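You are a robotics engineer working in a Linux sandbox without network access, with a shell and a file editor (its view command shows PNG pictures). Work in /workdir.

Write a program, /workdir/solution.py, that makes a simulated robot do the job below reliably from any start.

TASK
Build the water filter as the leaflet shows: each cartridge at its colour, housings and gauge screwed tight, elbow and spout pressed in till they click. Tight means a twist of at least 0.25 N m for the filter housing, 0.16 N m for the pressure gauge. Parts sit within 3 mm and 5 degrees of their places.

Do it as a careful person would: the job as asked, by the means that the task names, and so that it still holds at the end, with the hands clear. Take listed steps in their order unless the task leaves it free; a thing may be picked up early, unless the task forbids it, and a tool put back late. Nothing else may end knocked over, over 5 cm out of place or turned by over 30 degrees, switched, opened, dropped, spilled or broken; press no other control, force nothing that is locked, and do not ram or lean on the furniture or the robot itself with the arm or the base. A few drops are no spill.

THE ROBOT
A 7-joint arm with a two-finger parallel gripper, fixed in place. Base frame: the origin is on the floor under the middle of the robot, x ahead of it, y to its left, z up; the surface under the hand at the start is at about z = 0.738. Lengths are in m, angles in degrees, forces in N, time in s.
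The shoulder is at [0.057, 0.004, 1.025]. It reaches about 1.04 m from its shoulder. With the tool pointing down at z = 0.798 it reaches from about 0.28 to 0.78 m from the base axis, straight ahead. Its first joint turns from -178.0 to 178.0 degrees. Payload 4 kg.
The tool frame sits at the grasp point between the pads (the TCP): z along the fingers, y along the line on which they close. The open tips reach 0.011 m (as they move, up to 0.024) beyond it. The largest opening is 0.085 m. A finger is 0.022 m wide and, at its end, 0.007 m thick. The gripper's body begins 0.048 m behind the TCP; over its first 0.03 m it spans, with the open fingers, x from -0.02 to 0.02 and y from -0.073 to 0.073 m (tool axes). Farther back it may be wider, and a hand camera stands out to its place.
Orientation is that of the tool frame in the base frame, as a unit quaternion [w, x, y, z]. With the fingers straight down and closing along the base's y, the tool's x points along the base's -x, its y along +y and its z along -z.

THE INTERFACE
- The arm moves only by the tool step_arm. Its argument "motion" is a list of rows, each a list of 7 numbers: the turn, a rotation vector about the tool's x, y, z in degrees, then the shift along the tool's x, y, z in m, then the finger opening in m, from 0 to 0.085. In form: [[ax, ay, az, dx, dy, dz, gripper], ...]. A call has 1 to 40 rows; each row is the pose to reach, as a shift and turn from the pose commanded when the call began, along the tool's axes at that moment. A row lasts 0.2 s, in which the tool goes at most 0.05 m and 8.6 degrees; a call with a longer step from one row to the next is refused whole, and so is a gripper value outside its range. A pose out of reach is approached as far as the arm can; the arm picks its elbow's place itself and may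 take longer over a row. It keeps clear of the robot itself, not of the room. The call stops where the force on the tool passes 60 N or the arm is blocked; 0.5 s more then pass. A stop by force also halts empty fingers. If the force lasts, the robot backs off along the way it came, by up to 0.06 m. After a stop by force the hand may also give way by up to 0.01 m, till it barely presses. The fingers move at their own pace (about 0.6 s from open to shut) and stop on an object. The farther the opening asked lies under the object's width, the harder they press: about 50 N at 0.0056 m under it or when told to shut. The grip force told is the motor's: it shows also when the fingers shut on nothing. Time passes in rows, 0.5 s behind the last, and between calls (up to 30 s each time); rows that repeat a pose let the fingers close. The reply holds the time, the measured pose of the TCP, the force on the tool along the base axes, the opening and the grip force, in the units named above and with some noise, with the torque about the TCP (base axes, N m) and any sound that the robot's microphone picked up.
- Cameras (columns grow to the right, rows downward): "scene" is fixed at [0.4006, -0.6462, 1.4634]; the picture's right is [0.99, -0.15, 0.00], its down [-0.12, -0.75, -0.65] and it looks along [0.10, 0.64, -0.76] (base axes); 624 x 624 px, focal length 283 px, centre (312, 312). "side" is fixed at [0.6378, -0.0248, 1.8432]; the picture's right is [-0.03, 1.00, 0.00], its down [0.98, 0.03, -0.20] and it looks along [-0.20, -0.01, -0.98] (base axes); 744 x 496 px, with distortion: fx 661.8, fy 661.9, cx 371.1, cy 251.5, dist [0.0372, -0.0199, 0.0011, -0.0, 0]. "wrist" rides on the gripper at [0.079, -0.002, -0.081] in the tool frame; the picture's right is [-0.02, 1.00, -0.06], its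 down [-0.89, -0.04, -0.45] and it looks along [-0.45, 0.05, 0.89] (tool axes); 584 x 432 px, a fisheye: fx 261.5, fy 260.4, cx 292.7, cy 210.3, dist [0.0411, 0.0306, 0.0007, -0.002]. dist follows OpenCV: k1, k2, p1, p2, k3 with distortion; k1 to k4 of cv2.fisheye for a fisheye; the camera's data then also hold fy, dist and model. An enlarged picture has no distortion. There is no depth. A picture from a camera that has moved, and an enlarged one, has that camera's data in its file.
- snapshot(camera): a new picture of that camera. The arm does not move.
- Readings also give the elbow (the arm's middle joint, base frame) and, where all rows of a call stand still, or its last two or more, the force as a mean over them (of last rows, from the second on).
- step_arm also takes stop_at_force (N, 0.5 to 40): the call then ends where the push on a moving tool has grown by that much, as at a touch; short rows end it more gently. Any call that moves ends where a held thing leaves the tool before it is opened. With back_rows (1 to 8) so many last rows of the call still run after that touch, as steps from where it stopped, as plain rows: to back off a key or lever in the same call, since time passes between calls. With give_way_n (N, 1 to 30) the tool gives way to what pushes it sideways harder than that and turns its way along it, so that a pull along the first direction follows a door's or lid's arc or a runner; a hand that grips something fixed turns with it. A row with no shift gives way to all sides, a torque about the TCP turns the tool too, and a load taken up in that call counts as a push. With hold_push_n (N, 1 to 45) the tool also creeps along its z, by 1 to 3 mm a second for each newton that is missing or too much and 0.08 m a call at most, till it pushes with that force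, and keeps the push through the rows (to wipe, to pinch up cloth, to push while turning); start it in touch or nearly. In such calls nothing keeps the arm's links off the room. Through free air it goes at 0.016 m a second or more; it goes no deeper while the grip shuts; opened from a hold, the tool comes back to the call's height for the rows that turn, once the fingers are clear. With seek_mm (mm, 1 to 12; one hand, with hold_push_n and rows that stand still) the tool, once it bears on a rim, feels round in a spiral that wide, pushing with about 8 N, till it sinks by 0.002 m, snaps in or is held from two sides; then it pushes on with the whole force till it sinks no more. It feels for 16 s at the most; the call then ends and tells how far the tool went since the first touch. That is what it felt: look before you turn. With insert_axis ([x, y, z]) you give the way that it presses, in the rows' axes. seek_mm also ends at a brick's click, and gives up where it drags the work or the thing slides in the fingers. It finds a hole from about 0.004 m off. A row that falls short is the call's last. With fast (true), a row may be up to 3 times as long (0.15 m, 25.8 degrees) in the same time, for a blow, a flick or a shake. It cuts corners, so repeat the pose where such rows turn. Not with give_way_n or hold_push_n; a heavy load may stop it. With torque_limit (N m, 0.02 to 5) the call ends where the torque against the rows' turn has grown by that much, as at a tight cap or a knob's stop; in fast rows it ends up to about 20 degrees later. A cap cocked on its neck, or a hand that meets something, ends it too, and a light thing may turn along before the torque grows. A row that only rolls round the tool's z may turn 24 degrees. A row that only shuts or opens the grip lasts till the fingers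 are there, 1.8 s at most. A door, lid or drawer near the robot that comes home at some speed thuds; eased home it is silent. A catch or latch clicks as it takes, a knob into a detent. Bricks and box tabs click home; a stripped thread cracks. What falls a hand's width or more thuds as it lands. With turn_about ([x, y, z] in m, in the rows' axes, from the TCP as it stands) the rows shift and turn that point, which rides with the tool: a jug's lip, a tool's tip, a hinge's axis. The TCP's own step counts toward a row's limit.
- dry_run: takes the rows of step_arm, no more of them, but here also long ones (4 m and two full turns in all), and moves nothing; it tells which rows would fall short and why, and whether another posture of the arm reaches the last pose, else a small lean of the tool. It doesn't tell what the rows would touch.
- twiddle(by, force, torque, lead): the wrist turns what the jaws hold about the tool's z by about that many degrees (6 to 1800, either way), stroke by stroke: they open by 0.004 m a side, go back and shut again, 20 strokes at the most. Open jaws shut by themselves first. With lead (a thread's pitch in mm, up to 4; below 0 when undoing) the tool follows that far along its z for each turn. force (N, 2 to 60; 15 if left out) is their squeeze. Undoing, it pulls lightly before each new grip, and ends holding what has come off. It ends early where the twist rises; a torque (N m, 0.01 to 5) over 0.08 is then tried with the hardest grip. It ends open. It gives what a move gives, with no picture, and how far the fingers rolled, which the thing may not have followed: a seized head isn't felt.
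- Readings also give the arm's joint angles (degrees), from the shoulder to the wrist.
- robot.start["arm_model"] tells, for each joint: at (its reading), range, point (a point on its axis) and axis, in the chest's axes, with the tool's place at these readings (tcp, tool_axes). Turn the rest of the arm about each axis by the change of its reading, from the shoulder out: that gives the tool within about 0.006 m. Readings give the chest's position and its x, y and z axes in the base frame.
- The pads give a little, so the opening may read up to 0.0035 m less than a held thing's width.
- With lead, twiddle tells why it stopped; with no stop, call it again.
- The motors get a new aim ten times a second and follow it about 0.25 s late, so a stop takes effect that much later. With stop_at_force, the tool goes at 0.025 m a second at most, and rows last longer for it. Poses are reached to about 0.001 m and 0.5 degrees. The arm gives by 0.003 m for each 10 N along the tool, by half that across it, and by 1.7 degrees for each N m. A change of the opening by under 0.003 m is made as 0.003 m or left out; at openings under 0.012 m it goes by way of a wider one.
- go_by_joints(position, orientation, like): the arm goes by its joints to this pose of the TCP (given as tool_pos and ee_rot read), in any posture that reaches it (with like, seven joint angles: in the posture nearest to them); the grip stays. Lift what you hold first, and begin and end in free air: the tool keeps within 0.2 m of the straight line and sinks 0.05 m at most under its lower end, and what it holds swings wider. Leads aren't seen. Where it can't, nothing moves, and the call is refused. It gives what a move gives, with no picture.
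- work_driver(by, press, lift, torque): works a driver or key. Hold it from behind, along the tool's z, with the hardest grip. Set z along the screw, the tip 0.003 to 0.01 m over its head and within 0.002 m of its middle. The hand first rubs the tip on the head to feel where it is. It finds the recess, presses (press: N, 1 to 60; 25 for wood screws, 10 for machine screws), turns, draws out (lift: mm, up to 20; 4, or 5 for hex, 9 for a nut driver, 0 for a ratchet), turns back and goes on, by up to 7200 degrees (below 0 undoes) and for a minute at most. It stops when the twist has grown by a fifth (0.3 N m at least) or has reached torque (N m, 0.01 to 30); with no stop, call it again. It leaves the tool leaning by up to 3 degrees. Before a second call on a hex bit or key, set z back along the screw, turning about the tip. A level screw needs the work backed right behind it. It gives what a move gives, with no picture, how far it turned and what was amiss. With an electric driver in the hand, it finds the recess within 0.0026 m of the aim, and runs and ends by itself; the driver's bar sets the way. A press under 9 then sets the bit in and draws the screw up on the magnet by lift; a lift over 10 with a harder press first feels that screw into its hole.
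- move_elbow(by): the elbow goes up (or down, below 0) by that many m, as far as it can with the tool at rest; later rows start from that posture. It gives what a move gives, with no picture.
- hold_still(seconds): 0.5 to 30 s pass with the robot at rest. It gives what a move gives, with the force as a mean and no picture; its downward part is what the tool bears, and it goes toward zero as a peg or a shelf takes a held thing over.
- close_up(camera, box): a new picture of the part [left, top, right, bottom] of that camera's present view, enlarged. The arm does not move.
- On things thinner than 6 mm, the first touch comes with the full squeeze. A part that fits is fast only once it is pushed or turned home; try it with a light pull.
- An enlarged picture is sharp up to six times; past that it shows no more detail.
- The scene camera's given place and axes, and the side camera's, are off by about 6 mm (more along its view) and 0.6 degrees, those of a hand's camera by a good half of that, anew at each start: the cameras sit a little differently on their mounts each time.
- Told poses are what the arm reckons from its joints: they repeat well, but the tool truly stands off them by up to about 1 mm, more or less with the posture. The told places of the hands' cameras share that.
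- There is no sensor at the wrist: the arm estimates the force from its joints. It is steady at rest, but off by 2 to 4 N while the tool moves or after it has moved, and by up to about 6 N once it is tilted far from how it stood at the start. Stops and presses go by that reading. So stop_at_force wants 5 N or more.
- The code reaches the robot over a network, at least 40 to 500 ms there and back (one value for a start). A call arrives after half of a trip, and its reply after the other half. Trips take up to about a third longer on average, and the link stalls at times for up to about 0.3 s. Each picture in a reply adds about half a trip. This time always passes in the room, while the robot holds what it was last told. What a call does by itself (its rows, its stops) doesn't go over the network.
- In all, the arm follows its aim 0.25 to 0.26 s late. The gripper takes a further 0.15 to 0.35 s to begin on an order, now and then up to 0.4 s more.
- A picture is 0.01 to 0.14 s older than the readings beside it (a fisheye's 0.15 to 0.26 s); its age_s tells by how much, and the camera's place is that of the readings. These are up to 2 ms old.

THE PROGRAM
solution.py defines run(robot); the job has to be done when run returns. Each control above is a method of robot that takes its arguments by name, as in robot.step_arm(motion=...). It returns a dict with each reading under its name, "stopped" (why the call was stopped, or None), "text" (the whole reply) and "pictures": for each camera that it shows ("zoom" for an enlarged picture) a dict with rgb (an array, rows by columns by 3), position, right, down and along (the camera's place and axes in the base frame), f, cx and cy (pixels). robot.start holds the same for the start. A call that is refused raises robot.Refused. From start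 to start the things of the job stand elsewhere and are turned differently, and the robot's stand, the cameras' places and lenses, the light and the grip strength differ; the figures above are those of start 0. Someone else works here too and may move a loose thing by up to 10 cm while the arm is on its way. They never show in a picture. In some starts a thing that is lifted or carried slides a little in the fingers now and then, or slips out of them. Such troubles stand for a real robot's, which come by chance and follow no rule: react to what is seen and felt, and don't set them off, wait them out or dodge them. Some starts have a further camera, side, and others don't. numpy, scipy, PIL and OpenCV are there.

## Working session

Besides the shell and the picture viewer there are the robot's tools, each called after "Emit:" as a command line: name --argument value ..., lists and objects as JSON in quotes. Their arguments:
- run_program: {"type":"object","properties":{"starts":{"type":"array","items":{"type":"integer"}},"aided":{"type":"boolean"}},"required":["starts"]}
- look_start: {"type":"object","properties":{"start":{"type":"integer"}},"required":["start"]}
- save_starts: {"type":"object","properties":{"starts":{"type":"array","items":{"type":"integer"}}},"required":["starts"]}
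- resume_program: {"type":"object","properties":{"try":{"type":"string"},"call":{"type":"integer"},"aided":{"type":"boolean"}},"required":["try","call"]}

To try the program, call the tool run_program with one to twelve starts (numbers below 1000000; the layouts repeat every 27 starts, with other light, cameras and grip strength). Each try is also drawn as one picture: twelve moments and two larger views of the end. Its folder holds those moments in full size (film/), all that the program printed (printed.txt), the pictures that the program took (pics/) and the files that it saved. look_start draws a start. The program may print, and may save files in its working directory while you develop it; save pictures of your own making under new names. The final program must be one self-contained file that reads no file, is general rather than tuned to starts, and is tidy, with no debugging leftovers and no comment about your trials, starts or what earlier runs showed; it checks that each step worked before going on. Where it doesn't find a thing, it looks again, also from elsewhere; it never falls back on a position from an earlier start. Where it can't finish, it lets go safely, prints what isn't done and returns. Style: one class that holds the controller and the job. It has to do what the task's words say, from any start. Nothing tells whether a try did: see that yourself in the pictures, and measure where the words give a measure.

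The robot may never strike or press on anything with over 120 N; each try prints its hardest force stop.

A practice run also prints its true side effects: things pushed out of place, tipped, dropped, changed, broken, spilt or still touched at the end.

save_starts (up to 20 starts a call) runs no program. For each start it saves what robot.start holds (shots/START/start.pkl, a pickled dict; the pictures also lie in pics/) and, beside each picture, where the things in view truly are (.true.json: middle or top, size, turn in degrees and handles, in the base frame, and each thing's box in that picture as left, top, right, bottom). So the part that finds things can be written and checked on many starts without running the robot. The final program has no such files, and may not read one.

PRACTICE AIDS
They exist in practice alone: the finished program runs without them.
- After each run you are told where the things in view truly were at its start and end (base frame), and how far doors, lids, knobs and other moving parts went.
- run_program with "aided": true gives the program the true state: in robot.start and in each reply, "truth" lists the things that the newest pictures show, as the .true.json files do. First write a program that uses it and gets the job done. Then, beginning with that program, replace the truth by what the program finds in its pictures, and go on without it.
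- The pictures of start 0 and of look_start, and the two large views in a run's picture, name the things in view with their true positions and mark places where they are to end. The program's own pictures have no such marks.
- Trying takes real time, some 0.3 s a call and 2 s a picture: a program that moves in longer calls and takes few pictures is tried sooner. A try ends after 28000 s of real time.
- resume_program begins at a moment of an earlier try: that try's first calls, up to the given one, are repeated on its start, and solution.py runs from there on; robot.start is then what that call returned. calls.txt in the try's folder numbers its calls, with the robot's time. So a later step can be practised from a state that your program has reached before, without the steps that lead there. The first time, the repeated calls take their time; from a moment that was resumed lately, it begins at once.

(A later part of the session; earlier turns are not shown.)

View /tmp/a.png

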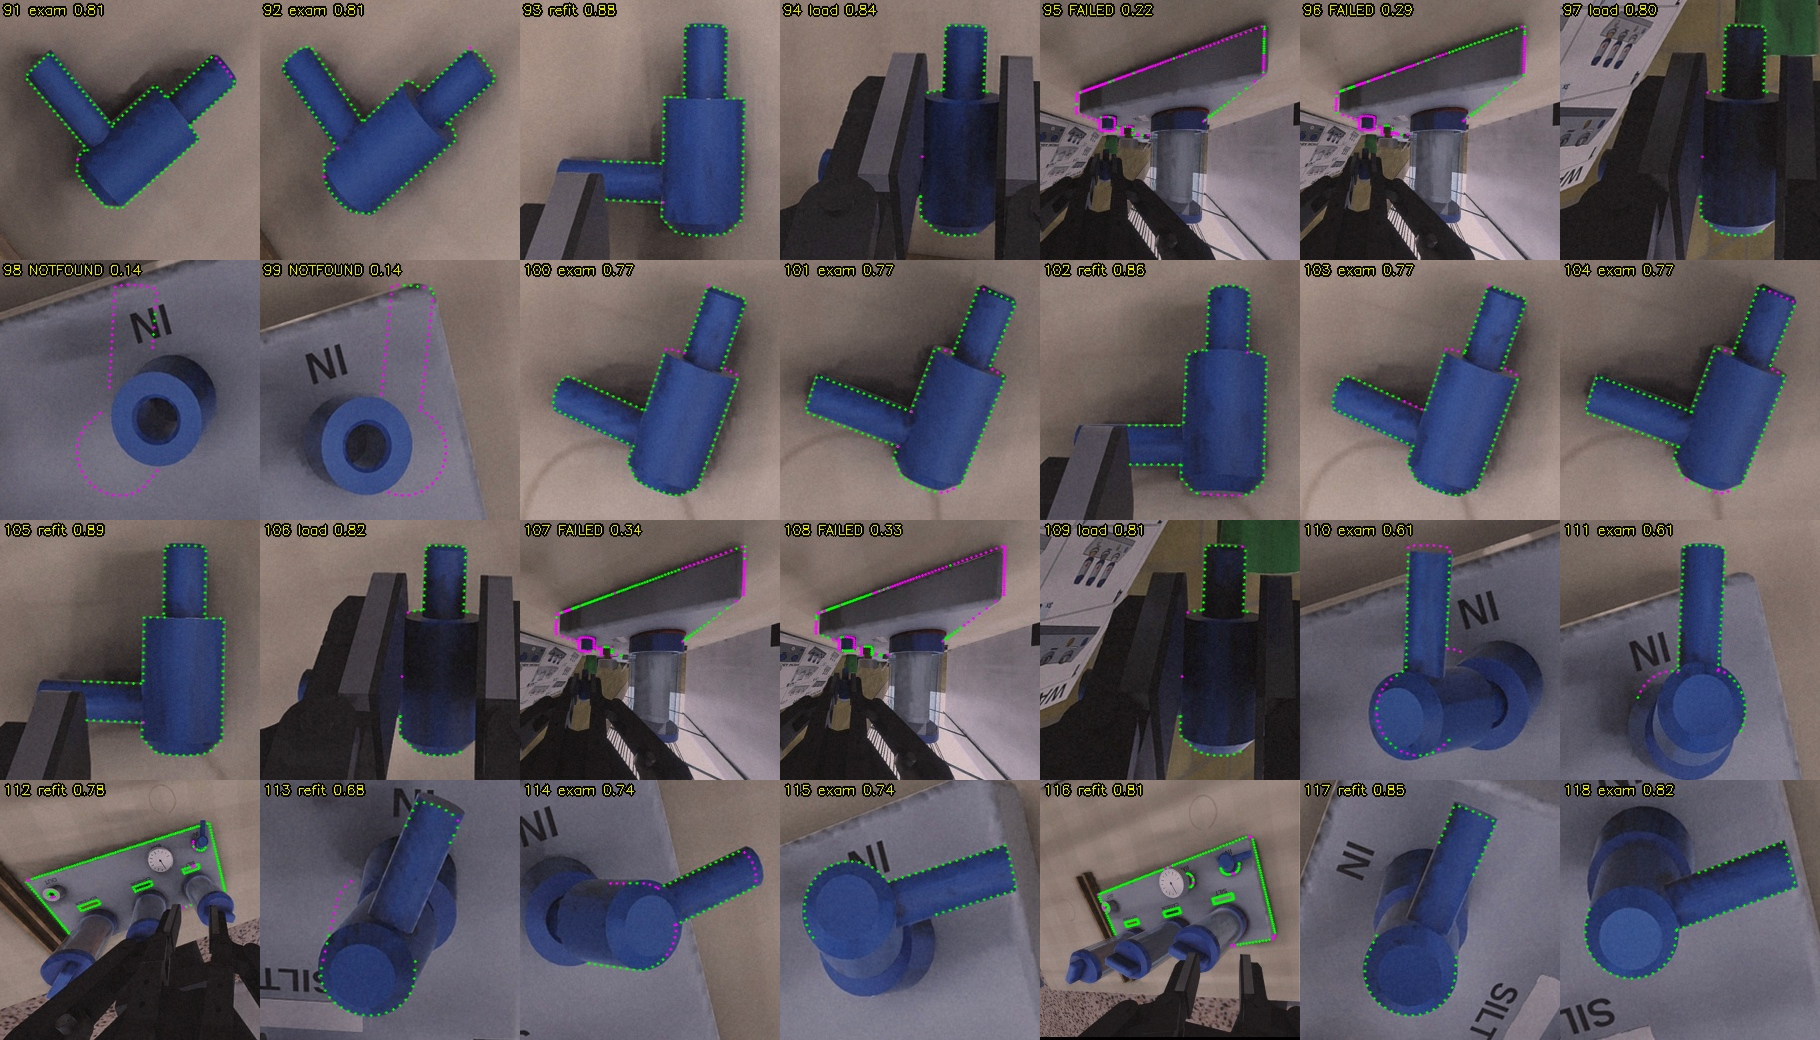

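```bash
cd /workdir && ls && wc -l src/*.py && cat mk
```

```text
data.py
dev
dv.py
ed.py
ev
lg
mk
mont.py
ov.py
pics
pr.sh
py
runs
shots
show.py
solution.py
src
start0
tr.py
  199 src/a_shapes.py
  321 src/b_vision.py
  212 src/c_plan.py
  918 src/d_job.py
 1650 total
#!/bin/bash
# ./mk            -> final ; ./mk dev 'MAXSET=2;STOP="cartridge";SKIP=()'
cd /workdir; cat src/[a-d]_*.py > solution.py
if [ "$1" = dev ]; then cat dev/tail.py >> solution.py; echo "MAXSET=99;STOP=None;SKIP=()" >> solution.py; echo "$2" >> solution.py; fi
python -c "import ast;ast.parse(open('solution.py').read())"
```

```bash
cd /workdir && sed -n 1,420p src/d_job.py
```

```text
# ---------------------------------------------------------------------------------------------- the job

# Heights of a part's foot over the table, in nominal mm: where it first comes to rest in its seat, and when home.
SEATED = {"ring": (34, 34), "cartridge": (34, 34), "housing": (49.7, 37.2), "gauge": (44.3, 39.7),
          "elbow": (37.6, 35.5), "spout": (35.1, 33.1)}
STEMS = {"gauge": 13, "elbow": 15.5, "spout": 18}
TWIST = {"housing": (0.42, 0.58), "gauge": (0.29, 0.44)}  # N m: the least that is accepted, and what is aimed for
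STAND_OFF = 0.045
SEEN, SURE = 0.4, 0.55  # agreement of outline and picture from which a thing counts as seen, and as beyond doubt


class FilterBuilder:
    """Controls the arm and builds the filter. A step that goes wrong raises RuntimeError and is begun anew."""

    def __init__(self, robot):
        self.robot = robot
        self.reading = robot.start
        self.aim = self.tool
        self.opening = 0.085
        self.sounds = ""
        self.mount = np.eye(4)
        self.lens = make_view(robot.start["pictures"]["wrist"], self.tool, self.gap, self.mount)
        self.camera = inverse(self.tool) @ self.lens.pose
        self.table = 0.738
        self.base = None
        self.things = []
        self.held = None
        self.last_held_at = None
        self.mirages = []
        self.grip_family = None
        self.failed_grips = []
        self.surveys = 0
        self.table_area = None
        self.seats = [Record(kind=kind, at=at, part=None, colour=None) for kind in PARTS
                      for at in ([PORTS[kind]] if kind in PORTS else sorted(BOSSES, key=lambda at: abs(at[0])))]

    # ------------------------------------------------------------------ the arm

    @property
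    def tool(self):
        pose = shift(self.reading["tool_pos"])
        pose[:3, :3] = Rotation.from_quat(np.roll(self.reading["ee_rot"], -1)).as_matrix()
        return pose

    @property
    def joints(self):
        return np.array(self.reading["joint angles"])

    @property
    def gap(self):
        return self.reading["finger_gap"]

    def step(self, rows, **options):
        """Runs rows of turn and shift at the present opening; tells whether they were stopped."""
        reply = self.robot.step_arm(motion=[[*map(float, row), float(self.opening)] for row in rows], **options)
        self.note(reply, self.aim @ shift(rows[-1][3:]) @ turn(rows[-1][:3], 1))
        return reply["stopped"] is not None

    def note(self, reply, aim):
        """Takes in a reply, and keeps track of the commanded pose from which the next rows count."""
        self.reading = reply
        self.aim = self.tool if reply["stopped"] else aim
        self.sounds += str(reply.get("heard") or "")
        if self.held:
            self.last_held_at = np.r_[self.tool[:2, 3], self.table + 0.03]
            if self.gap < 0.4 * self.held.width or "left the tool" in str(reply["stopped"]):
                kind, self.held = self.held.kind, None
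                raise RuntimeError(f"the {kind} slipped out of the fingers")

    def pause(self):
        self.note(self.robot.hold_still(seconds=0.5), self.aim)

    def set_fingers(self, opening):
        self.opening = min(opening, 0.085)
        self.step([np.zeros(6)])

    def way_to(self, target):
        step = inverse(self.aim) @ target
        return np.r_[rotation_vector(step), step[:3, 3]]

    def short_of(self, target):
        """How far the tool has yet to go along its axis to a pose."""
        return (inverse(self.tool) @ target)[2, 3]

    def move(self, target, pace=0.02, **options):
        """Goes straight to a pose."""
        way = self.way_to(target)
        count = int(max(norm(way[:3]) / 8, norm(way[3:]) / pace)) + 1
        if self.step(np.linspace(0, way, count + 1)[1:], **options):
            raise RuntimeError(f"a move was stopped: {self.reading['stopped']}")
        lag = self.way_to(self.tool)
        if norm(self.reading["force"]) < 7 and (norm(lag[:3]) > 0.9 or norm(lag[3:]) > 1.4 * MM):
            self.aim = self.tool

    def align(self, target):
        """Goes straight to a pose and corrects what is left over."""
        for _ in range(3):
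            way = self.way_to(target)
            if norm(way[:3]) > 0.2 or norm(way[3:]) > 0.2 * MM:
                self.move(target)

    def feel(self, target):
        """Goes straight to a pose, the last bit slowly; tells whether a touch stopped it."""
        way = self.way_to(target)
        length = norm(way[3:])
        left = np.r_[np.arange(0, 6 * MM, MM), np.arange(6 * MM, 0.17, 5 * MM)]
        return self.step(np.outer(1 - left[left < length][::-1] / length, way), stop_at_force=8)

    def swing(self, joints, retries=2):
        """Goes to a posture by the joints, in halves where that is refused."""
        pose = tool_pose(joints)
        orientation = np.roll(Rotation.from_matrix(pose[:3, :3]).as_quat(), 1).tolist()
        try:
            self.note(self.robot.go_by_joints(position=pose[:3, 3].tolist(), orientation=orientation, like=joints.tolist()), pose)
        except self.robot.Refused as refusal:
            if not retries:
                raise RuntimeError(f"a move was refused: {refusal}") from refusal
            self.swing(halfway(self.joints, joints), retries - 1)
            self.swing(joints, retries - 1)
        if self.reading["stopped"]:
            raise RuntimeError(f"a move was stopped: {self.reading['stopped']}")
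        self.aim = pose

    def obstacles(self, but=None):
        """All known things, leaving out one and, with a ring, the rest that it lies on."""
        support = "rest" if but and but.kind == "ring" else None
        return [thing for thing in (self.base, *self.things) if thing and thing is not but and thing.kind != support]

    def hand(self, gap):
        return hand_spheres(gap, self.camera[:3, 3])

    def loaded_hand(self):
        load = [np.pad(apply(self.held.pose, self.held.shape.skin), ((0, 0), (0, 1)))] if self.held else []
        return np.vstack([self.hand(self.gap), *load])

    def travel(self, goal):
        """Goes to a posture over a low path that keeps hand and load well clear, or failing that just clear."""
        spheres, ends = self.loaded_hand(), [tool_pose(self.joints), tool_pose(goal)]
        end_room = clearances(spheres, ends, self.obstacles(), self.table).min(0) - 2 * MM
        fence = max(WORK_RADIUS, outreach(spheres, ends) + 0.03)

        @lru_cache(maxsize=None)
        def room_and_need(first, last):
            count = int(max(abs(np.subtract(last, first)) * LEVERS) / 4) + 2
            poses = np.array([tool_pose(joints) for joints in np.linspace(first, last, count)])
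            if outreach(spheres, poses) > fence:
                return -np.inf, 0
            need = np.min([room + 0.1 * norm((poses - end)[:, :3, 3]) for room, end in zip(end_room, ends)], axis=0)
            return clearances(spheres, poses, self.obstacles(), self.table).min(0), np.minimum(need, 0.025)

        def is_clear(caution, first, last):
            room, need = room_and_need(tuple(first), tuple(last))
            return np.all(room >= np.minimum(need, caution * need))

        paths = (find_path(self.joints, goal, partial(is_clear, caution)) for caution in (0.9, 0.5, 0.15))
        legs = next(filter(None, paths), None)
        if legs is None:
            raise RuntimeError("there is no clear path")
        for leg in legs:
            for joints in hops(*leg):
                self.swing(joints)

    # ------------------------------------------------------------------ looking

    def picture(self, points=None, of_load=False):
        """A view from where the hand is: all of it, or enlarged round some points."""
        self.pause()
        if points is None:
            reply = self.robot.snapshot(camera="wrist")
        else:
            lens = changed(self.lens, pose=self.tool @ self.camera @ self.mount)
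            size, scale = np.array(lens.free.shape[::-1]), pixel_size(lens, points.mean(0))
            pixels = project(lens, points).clip(0, size)
            half = np.clip(max(np.ptp(pixels, axis=0).max() / 2 + 0.02 / scale, 0.055 / scale), 48, 190)
            centre = np.clip((pixels.min(0) + pixels.max(0)) / 2, half, size - half)
            reply = self.robot.close_up(camera="wrist", box=np.r_[centre - half, centre + half].astype(int).tolist())
        picture, = reply["pictures"].values()
        return make_view(picture, self.tool, self.gap, self.mount, None if of_load else self.held)

    def viewpoint(self, target, bearing, lean, distance, roll=0):
        """The tool's pose that looks at a point past the fingers; the bearing counts from straight outward."""
        sight = turn(Z, heading(target - SHOULDER)) @ turn(turn(Z, bearing)[:3, 1], -lean) @ turn(Z, 180 + roll) @ HAND_DOWN
        return shift(target) @ sight @ shift(-distance * Z) @ turn(Y, 10) @ shift(-self.camera[:3, 3])

    def look_round(self, thing, count=2):
        """Enlarged views of a thing from clearly different sides, where least hides it."""
        target, others, views = middle_of(thing), self.obstacles(but=thing), []
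        points = apply(thing.pose, thing.shape.skin)
        options = []
        for bearing, lean, distance in product(range(0, 360, 45), (18, 35, 48), (0.26, 0.36)):
            tool = self.viewpoint(target, bearing, lean, distance)
            joints, cost = easiest_posture([tool])
            if cost < np.inf and clearances(self.loaded_hand(), [tool], [thing, *others], self.table).min() >= ROOMY:
                eye = apply(tool, self.camera[:3, 3])
                cost += 4 * np.mean(is_hidden(points[::7], eye, others)) + 5 * distance + lean / 60
                options.append((cost, joints, eye))
        while options and len(views) < count:
            _, joints, eye = min(options, key=lambda option: option[0] + abs(option[1] - self.joints).max() / 150)
            if self.attempt(self.travel, joints):
                views.append(self.picture(points))
            options = [option for option in options if angle(option[2] - target, eye - target) > 32]
        if not views:
            raise RuntimeError(f"there is no place to look at the {thing.kind} from")
        return views

    def sweep(self, radius, lean, bearings):
        """Wide views along an arc high over the table; after a setback also enlarged ones of where a part may lie."""
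        views = []
        for bearing in bearings:
            tool = (shift((*SHOULDER[:2], self.table + 0.45)) @ turn(Z, bearing) @ shift(radius * X) @ turn(Y, -lean)
                    @ turn(X, 180) @ shift(-self.camera[:3, 3]))
            joints, cost = easiest_posture([tool])
            if cost < np.inf:
                self.travel(joints)
                views.append(self.picture())
                spot, eye = self.last_held_at, views[-1].pose[:3, 3]
                if self.failed_grips and spot is not None and angle(eye - spot, Z) < 35:
                    views.append(self.picture(spot + 0.17 * CIRCLE))
        return views

    def find_base(self, offset=0):
        """Finds the base, looking from further places if need be; gives the views."""
        views = []
        for radius, bearings in ((0.55, (40, 5, -30)), (0.66, (-20, 20, 60)), (0.47, (60, 20, -20))):
            views += self.sweep(radius, 15, np.add(bearings, offset))
            chart = make_map(views, (0.1, -0.6), (1.0, 0.8), 0.006)
            models = [self.base] if self.base else [make_thing("base", shift(self.table * Z), scale)
                                                    for scale in (0.92, 0.95, 0.98, 1.01, 1.04, 1.07)]
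            fits = [fit(views, guess, (10, 10, 8, 0.3, 0.3, 5), (12, 8, 6, 4, 3, 2), calibrate=not self.base)
                    for model in models for guess in propose(chart, model, 2)]
            best = max(fits, key=lambda base: base.score, default=None)
            if best and best.score > 0.5:
                self.base = best
                return views
        raise RuntimeError("the base isn't in sight")

    def calibrate(self, views):
        """Measures the kit's scale, the table's height and the camera's seat on the empty base."""
        self.base = fit(views, self.base, (10, 10, 10, 0.1, 0.1, 3), (12, 8, 6, 4, 2, 1.5, 1), calibrate=True)
        self.table = self.base.pose[2, 3]
        self.mount = self.mount @ self.base.mount
        for view in views:
            view.pose = view.pose @ self.base.mount

    def study_base(self, wide_views):
        """Calibrates on close views of the base and reads the colour of each cartridge's place."""
        views = []
        for stand in ((0, 28, 0.42, 0), (70, 30, 0.3, -20), (0, 5, 0.28, -100), (0, 12, 0.36, 150), (-70, 30, 0.3, 30)):
            tool = self.viewpoint(middle_of(self.base), *stand)
            joints, cost = easiest_posture([tool])
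            if cost < np.inf and clearances(self.hand(self.gap), [tool], self.obstacles(), self.table).min() >= ROOMY:
                self.travel(joints)
                views.append(self.picture(apply(self.base.pose, self.base.shape.cloud)))
        self.calibrate(views + wide_views)
        for seat in self.open_seats("cartridge"):
            label = box((-10, 0, 10), (-2, 2), (0,)) + LABELS[BOSSES.index(seat.at)]
            seat.colour = colour_at(views, apply(self.base.pose, label * MM * self.base.scale))

    def survey(self):
        """Looks over the whole table, from other places each time, and finds all that is on it."""
        self.set_fingers(0.085)
        offset = (0, 8, -8, 4, -4)[self.surveys % 5]
        self.surveys += 1
        views = self.find_base(offset)
        bearing = heading(middle_of(self.base) - SHOULDER) + offset
        views += self.sweep(0.70, 22, bearing + np.array([-45, -25, -5, 15, 35]))
        views += self.sweep(0.45, 12, bearing + np.array([40, 10, -20, -50]))
        if self.table_area is None:
            self.calibrate(views)
            self.take_stock(views, ("leaflet",))
            self.study_base(views)
        self.take_stock(views, ("leaflet", "block", "housing", "cartridge", "ring", "elbow", "spout", "gauge"))
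        if self.table_area is None:
            corners = np.vstack([apply(thing.pose, thing.shape.cloud) for thing in self.obstacles()])
            self.table_area = cv2.convexHull(corners[:, :2].astype(np.float32))

    def depth_in_area(self, point):
        """How far a point lies inside the piece of the table that the kit was laid out on."""
        return 0 if self.table_area is None else cv2.pointPolygonTest(self.table_area, tuple(map(float, point[:2])), True)

    def take_stock(self, views, kinds):
        """Finds, of each kind, as many things as aren't mounted yet."""
        charts = {cell: make_map(views, (0.05, -0.7), (1.15, 0.95), cell) for cell in (0.003, 0.006)}
        known, self.things = self.things, self.things_of("rest")
        for kind in kinds:
            count = len(self.open_seats(kind)) if kind in PARTS else 1
            if count:
                chart = charts[0.006 if kind == "leaflet" else 0.003]
                self.things += self.find(kind, count, chart, self.obstacles(), known)
            if kind == "ring":
                self.note_rest()
        for cartridge in self.things_of("cartridge"):
            cartridge.colour = colour_of(best_views(views, cartridge, self.obstacles(but=cartridge), 3), cartridge)

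    def note_rest(self):
        """The seal rest lies under the row of rings."""
        spots = np.array([middle_of(ring) for ring in self.things_of("ring") if ring.pose[2, 3] > self.table + 0.01])
        if len(spots) == PARTS["ring"] and not self.things_of("rest"):
            along = np.linalg.svd(spots - spots.mean(0))[2][0]
            pose = shift((*spots.mean(0)[:2], self.table)) @ turn(Z, heading(along))
            self.things.append(make_thing("rest", pose, self.base.scale))

    @property
    def next_kind(self):
        return next((seat.kind for seat in self.seats if seat.part is None), None)

    def things_of(self, kind):
        return [thing for thing in self.things if thing.kind == kind]

    def open_seats(self, kind):
        return [seat for seat in self.seats if seat.kind == kind and seat.part is None]

    def spot_on(self, holder, at, height):
        """The upright pose at nominal coordinates on the base or the block."""
        return holder.pose @ shift(np.array([*at, height]) * MM * holder.scale)

    def usual_guesses(self, kind, chart, others):
        """Where a thing of this kind may be: on the table or the rest, in a hole of the block or in its seat."""
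        scale, count = self.base.scale, 8 if chart.size.max() > 200 else 3
        floors = (0, REST_TOP) if kind == "ring" else (0,)
        lying = [guess for attitude, floor in product(attitudes(kind), floors)
                 for guess in propose(chart, resting(kind, attitude, self.table + floor * MM, scale), count, others)]
        holes = [self.spot_on(block, at, BLOCK_TOP - STEMS[kind])
                 for block in self.things_of("block") for at in BLOCK_HOLES if kind in STEMS]
        if kind == self.next_kind:
            holes += [self.spot_on(self.base, seat.at, z) for seat in self.open_seats(kind) for z in set(SEATED[kind])]
        low, high = chart.low, chart.low + chart.size * chart.cell
        tilt = {"ring": 8, "spout": 3}.get(kind, 1.5)
        return lying + [changed(make_thing(kind, hole @ turn(Z, yaw) @ turn(X, 3 * (kind == "spout")), scale),
                                slack=(3, 3, 2, tilt, tilt, 10))
                        for hole in holes if np.all((low < hole[:2, 3]) & (hole[:2, 3] < high))
                        for yaw in range(0, 360, 360 if kind in ROUND else 15)]

    def odd_guesses(self, kind, views, others, spot, reach):
        """Where round a spot a thing may be that has fallen onto or against another."""
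        chart, scale, guesses = make_map(views, spot - reach - 0.08, spot + reach + 0.08, 0.002), self.base.scale, []
        models = [resting(kind, attitude, self.table + floor * MM * scale, scale)
                  for attitude, floor in product(odd_attitudes(kind), (0, REST_TOP, PLATE_TOP, PORT_TOP))]
        for guess in sorted((guess for model in models for guess in propose(chart, model, 6, others)),
                            key=lambda guess: 0.1 * norm(middle_of(guess) - spot) / reach - guess.hint):
            if len(guesses) < 40 and sum(norm(middle_of(guess) - middle_of(other)) < reach / 7 for other in guesses) < 4:
                guesses.append(guess)
        guesses += [make_thing(kind, self.spot_on(self.base, seat.at, 45) @ turn(axis, 20), scale)
                    for seat in self.open_seats(kind) for axis in CIRCLE[::8]]
        return [changed(guess, slack=(5, 5, 8, 10, 10, 10)) for guess in guesses]

    def find(self, kind, count, chart, others, known, near=None):
        """The most credible things of a kind on a map; odd poses count only where they fit clearly better."""
        def best_of(guesses, others):
            for guess, (mirage_kind, place) in product(guesses, self.mirages):
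                guess.hint *= 0.5 if mirage_kind == kind and norm(middle_of(guess) - place) < 0.02 else 1
            guesses = [guess for guess in guesses if self.depth_in_area(middle_of(guess)) > -0.25
                       and (near is None or norm(middle_of(guess) - near) < 0.04)]
            filled = [seat for seat in self.seats if seat.kind == kind and seat.part is not None]
            return [thing for thing in settle(chart.views, guesses, others)
                    if all(self.offset_from(seat, thing).aside > 12 for seat in filled)]

        again = [changed(thing) for thing in known if thing.kind == kind]
        found = best_of(again + self.usual_guesses(kind, chart, others), others)[:count]
        limit = 0.72 if kind == "ring" else SURE
        sure = [thing for thing in found if thing.score > limit]
        spot, reach = (self.last_held_at, 0.1 + 0.05 * len(self.failed_grips)) if near is None else (near, 0.04)
        if len(sure) == count or kind != self.next_kind or spot is None:
            return found
        doubtful = [thing for thing in found if thing.score <= limit]
        odd = best_of(self.odd_guesses(kind, chart.views, others + sure, spot, reach), others + sure)
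        rivals = sorted(doubtful + [changed(thing, score=thing.score - 0.08) for thing in odd],
                        key=lambda thing: doubt(thing) / (1 + norm(middle_of(thing) - spot)))
        return distinct(sure + rivals)[:count]

    def examine(self, part):
        """Measures a part anew from two sides."""
        views, middle = self.look_round(part), middle_of(part)
        chart = make_map(views, middle - 0.12, middle + 0.12, 0.002)
        found = self.find(part.kind, 1, chart, self.obstacles(but=part), [part], middle)
        if not found or found[0].score < SEEN:
            self.mirages.append((part.kind, middle))
            raise RuntimeError(f"the {part.kind} isn't where it was seen")
        part.pose, part.score, part.colour = found[0].pose, found[0].score, colour_of(views, found[0])
        if part.kind == "cartridge" and part.pose[2, 2] < 0.2 and part.pose[:3, 2] @ (middle - SHOULDER) > 0:
            part.pose = part.pose @ shift(2 * part.shape.middle) @ turn(Y, 180)

    def glance(self, thing, slack, reaches=(5, 3, 2, 1.5), least=SEEN):
        """Fits a thing to one view from where the hand is, and takes over the pose if it fits well enough."""
        view = self.picture(apply(thing.pose, thing.shape.cloud))
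        fitted = fit([view], thing, slack, reaches, self.obstacles(but=thing))
        if fitted.score > least:
            thing.pose, thing.score = fitted.pose, fitted.score
        return Record(seen=fitted.score > least, in_view=sum(len(match.points) for match in fitted.matches) > 80)

    def base_has_moved(self):
        """Corrects the base's pose; tells whether its place is in view without it."""
        base = self.glance(self.base, (4, 4, 0.7, 0.1, 0.1, 2), (10, 7, 5, 3, 2, 1.5, 1), SURE)
        return base.in_view and not base.seen

    def check_base(self):
        if self.base_has_moved():
            self.find_base()

    def load(self):
        """The held part, posed in the room."""
        return changed(self.held, pose=self.tool @ self.held.pose)

    def measure_load(self):
        """Sees how the held part sits between the fingers, where it may have slid or swivelled.

        One view tells little about depth, so a small shift along the line of sight is hardly believed.
        """
        load, pads = self.load(), self.tool @ shift((tip_reach(self.gap) - 0.009) * Z)
        views, others = [self.picture(apply(load.pose, load.shape.skin), of_load=True)], self.obstacles()
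        axis = X if load.kind == "ring" else Y

        def slip(thing):
            return inverse(pads) @ thing.pose @ inverse(load.pose) @ pads

        def merit(thing):
            return thing.score - 0.004 * (norm(slip(thing)[:3, 3]) / MM + norm(rotation_vector(slip(thing))))
```

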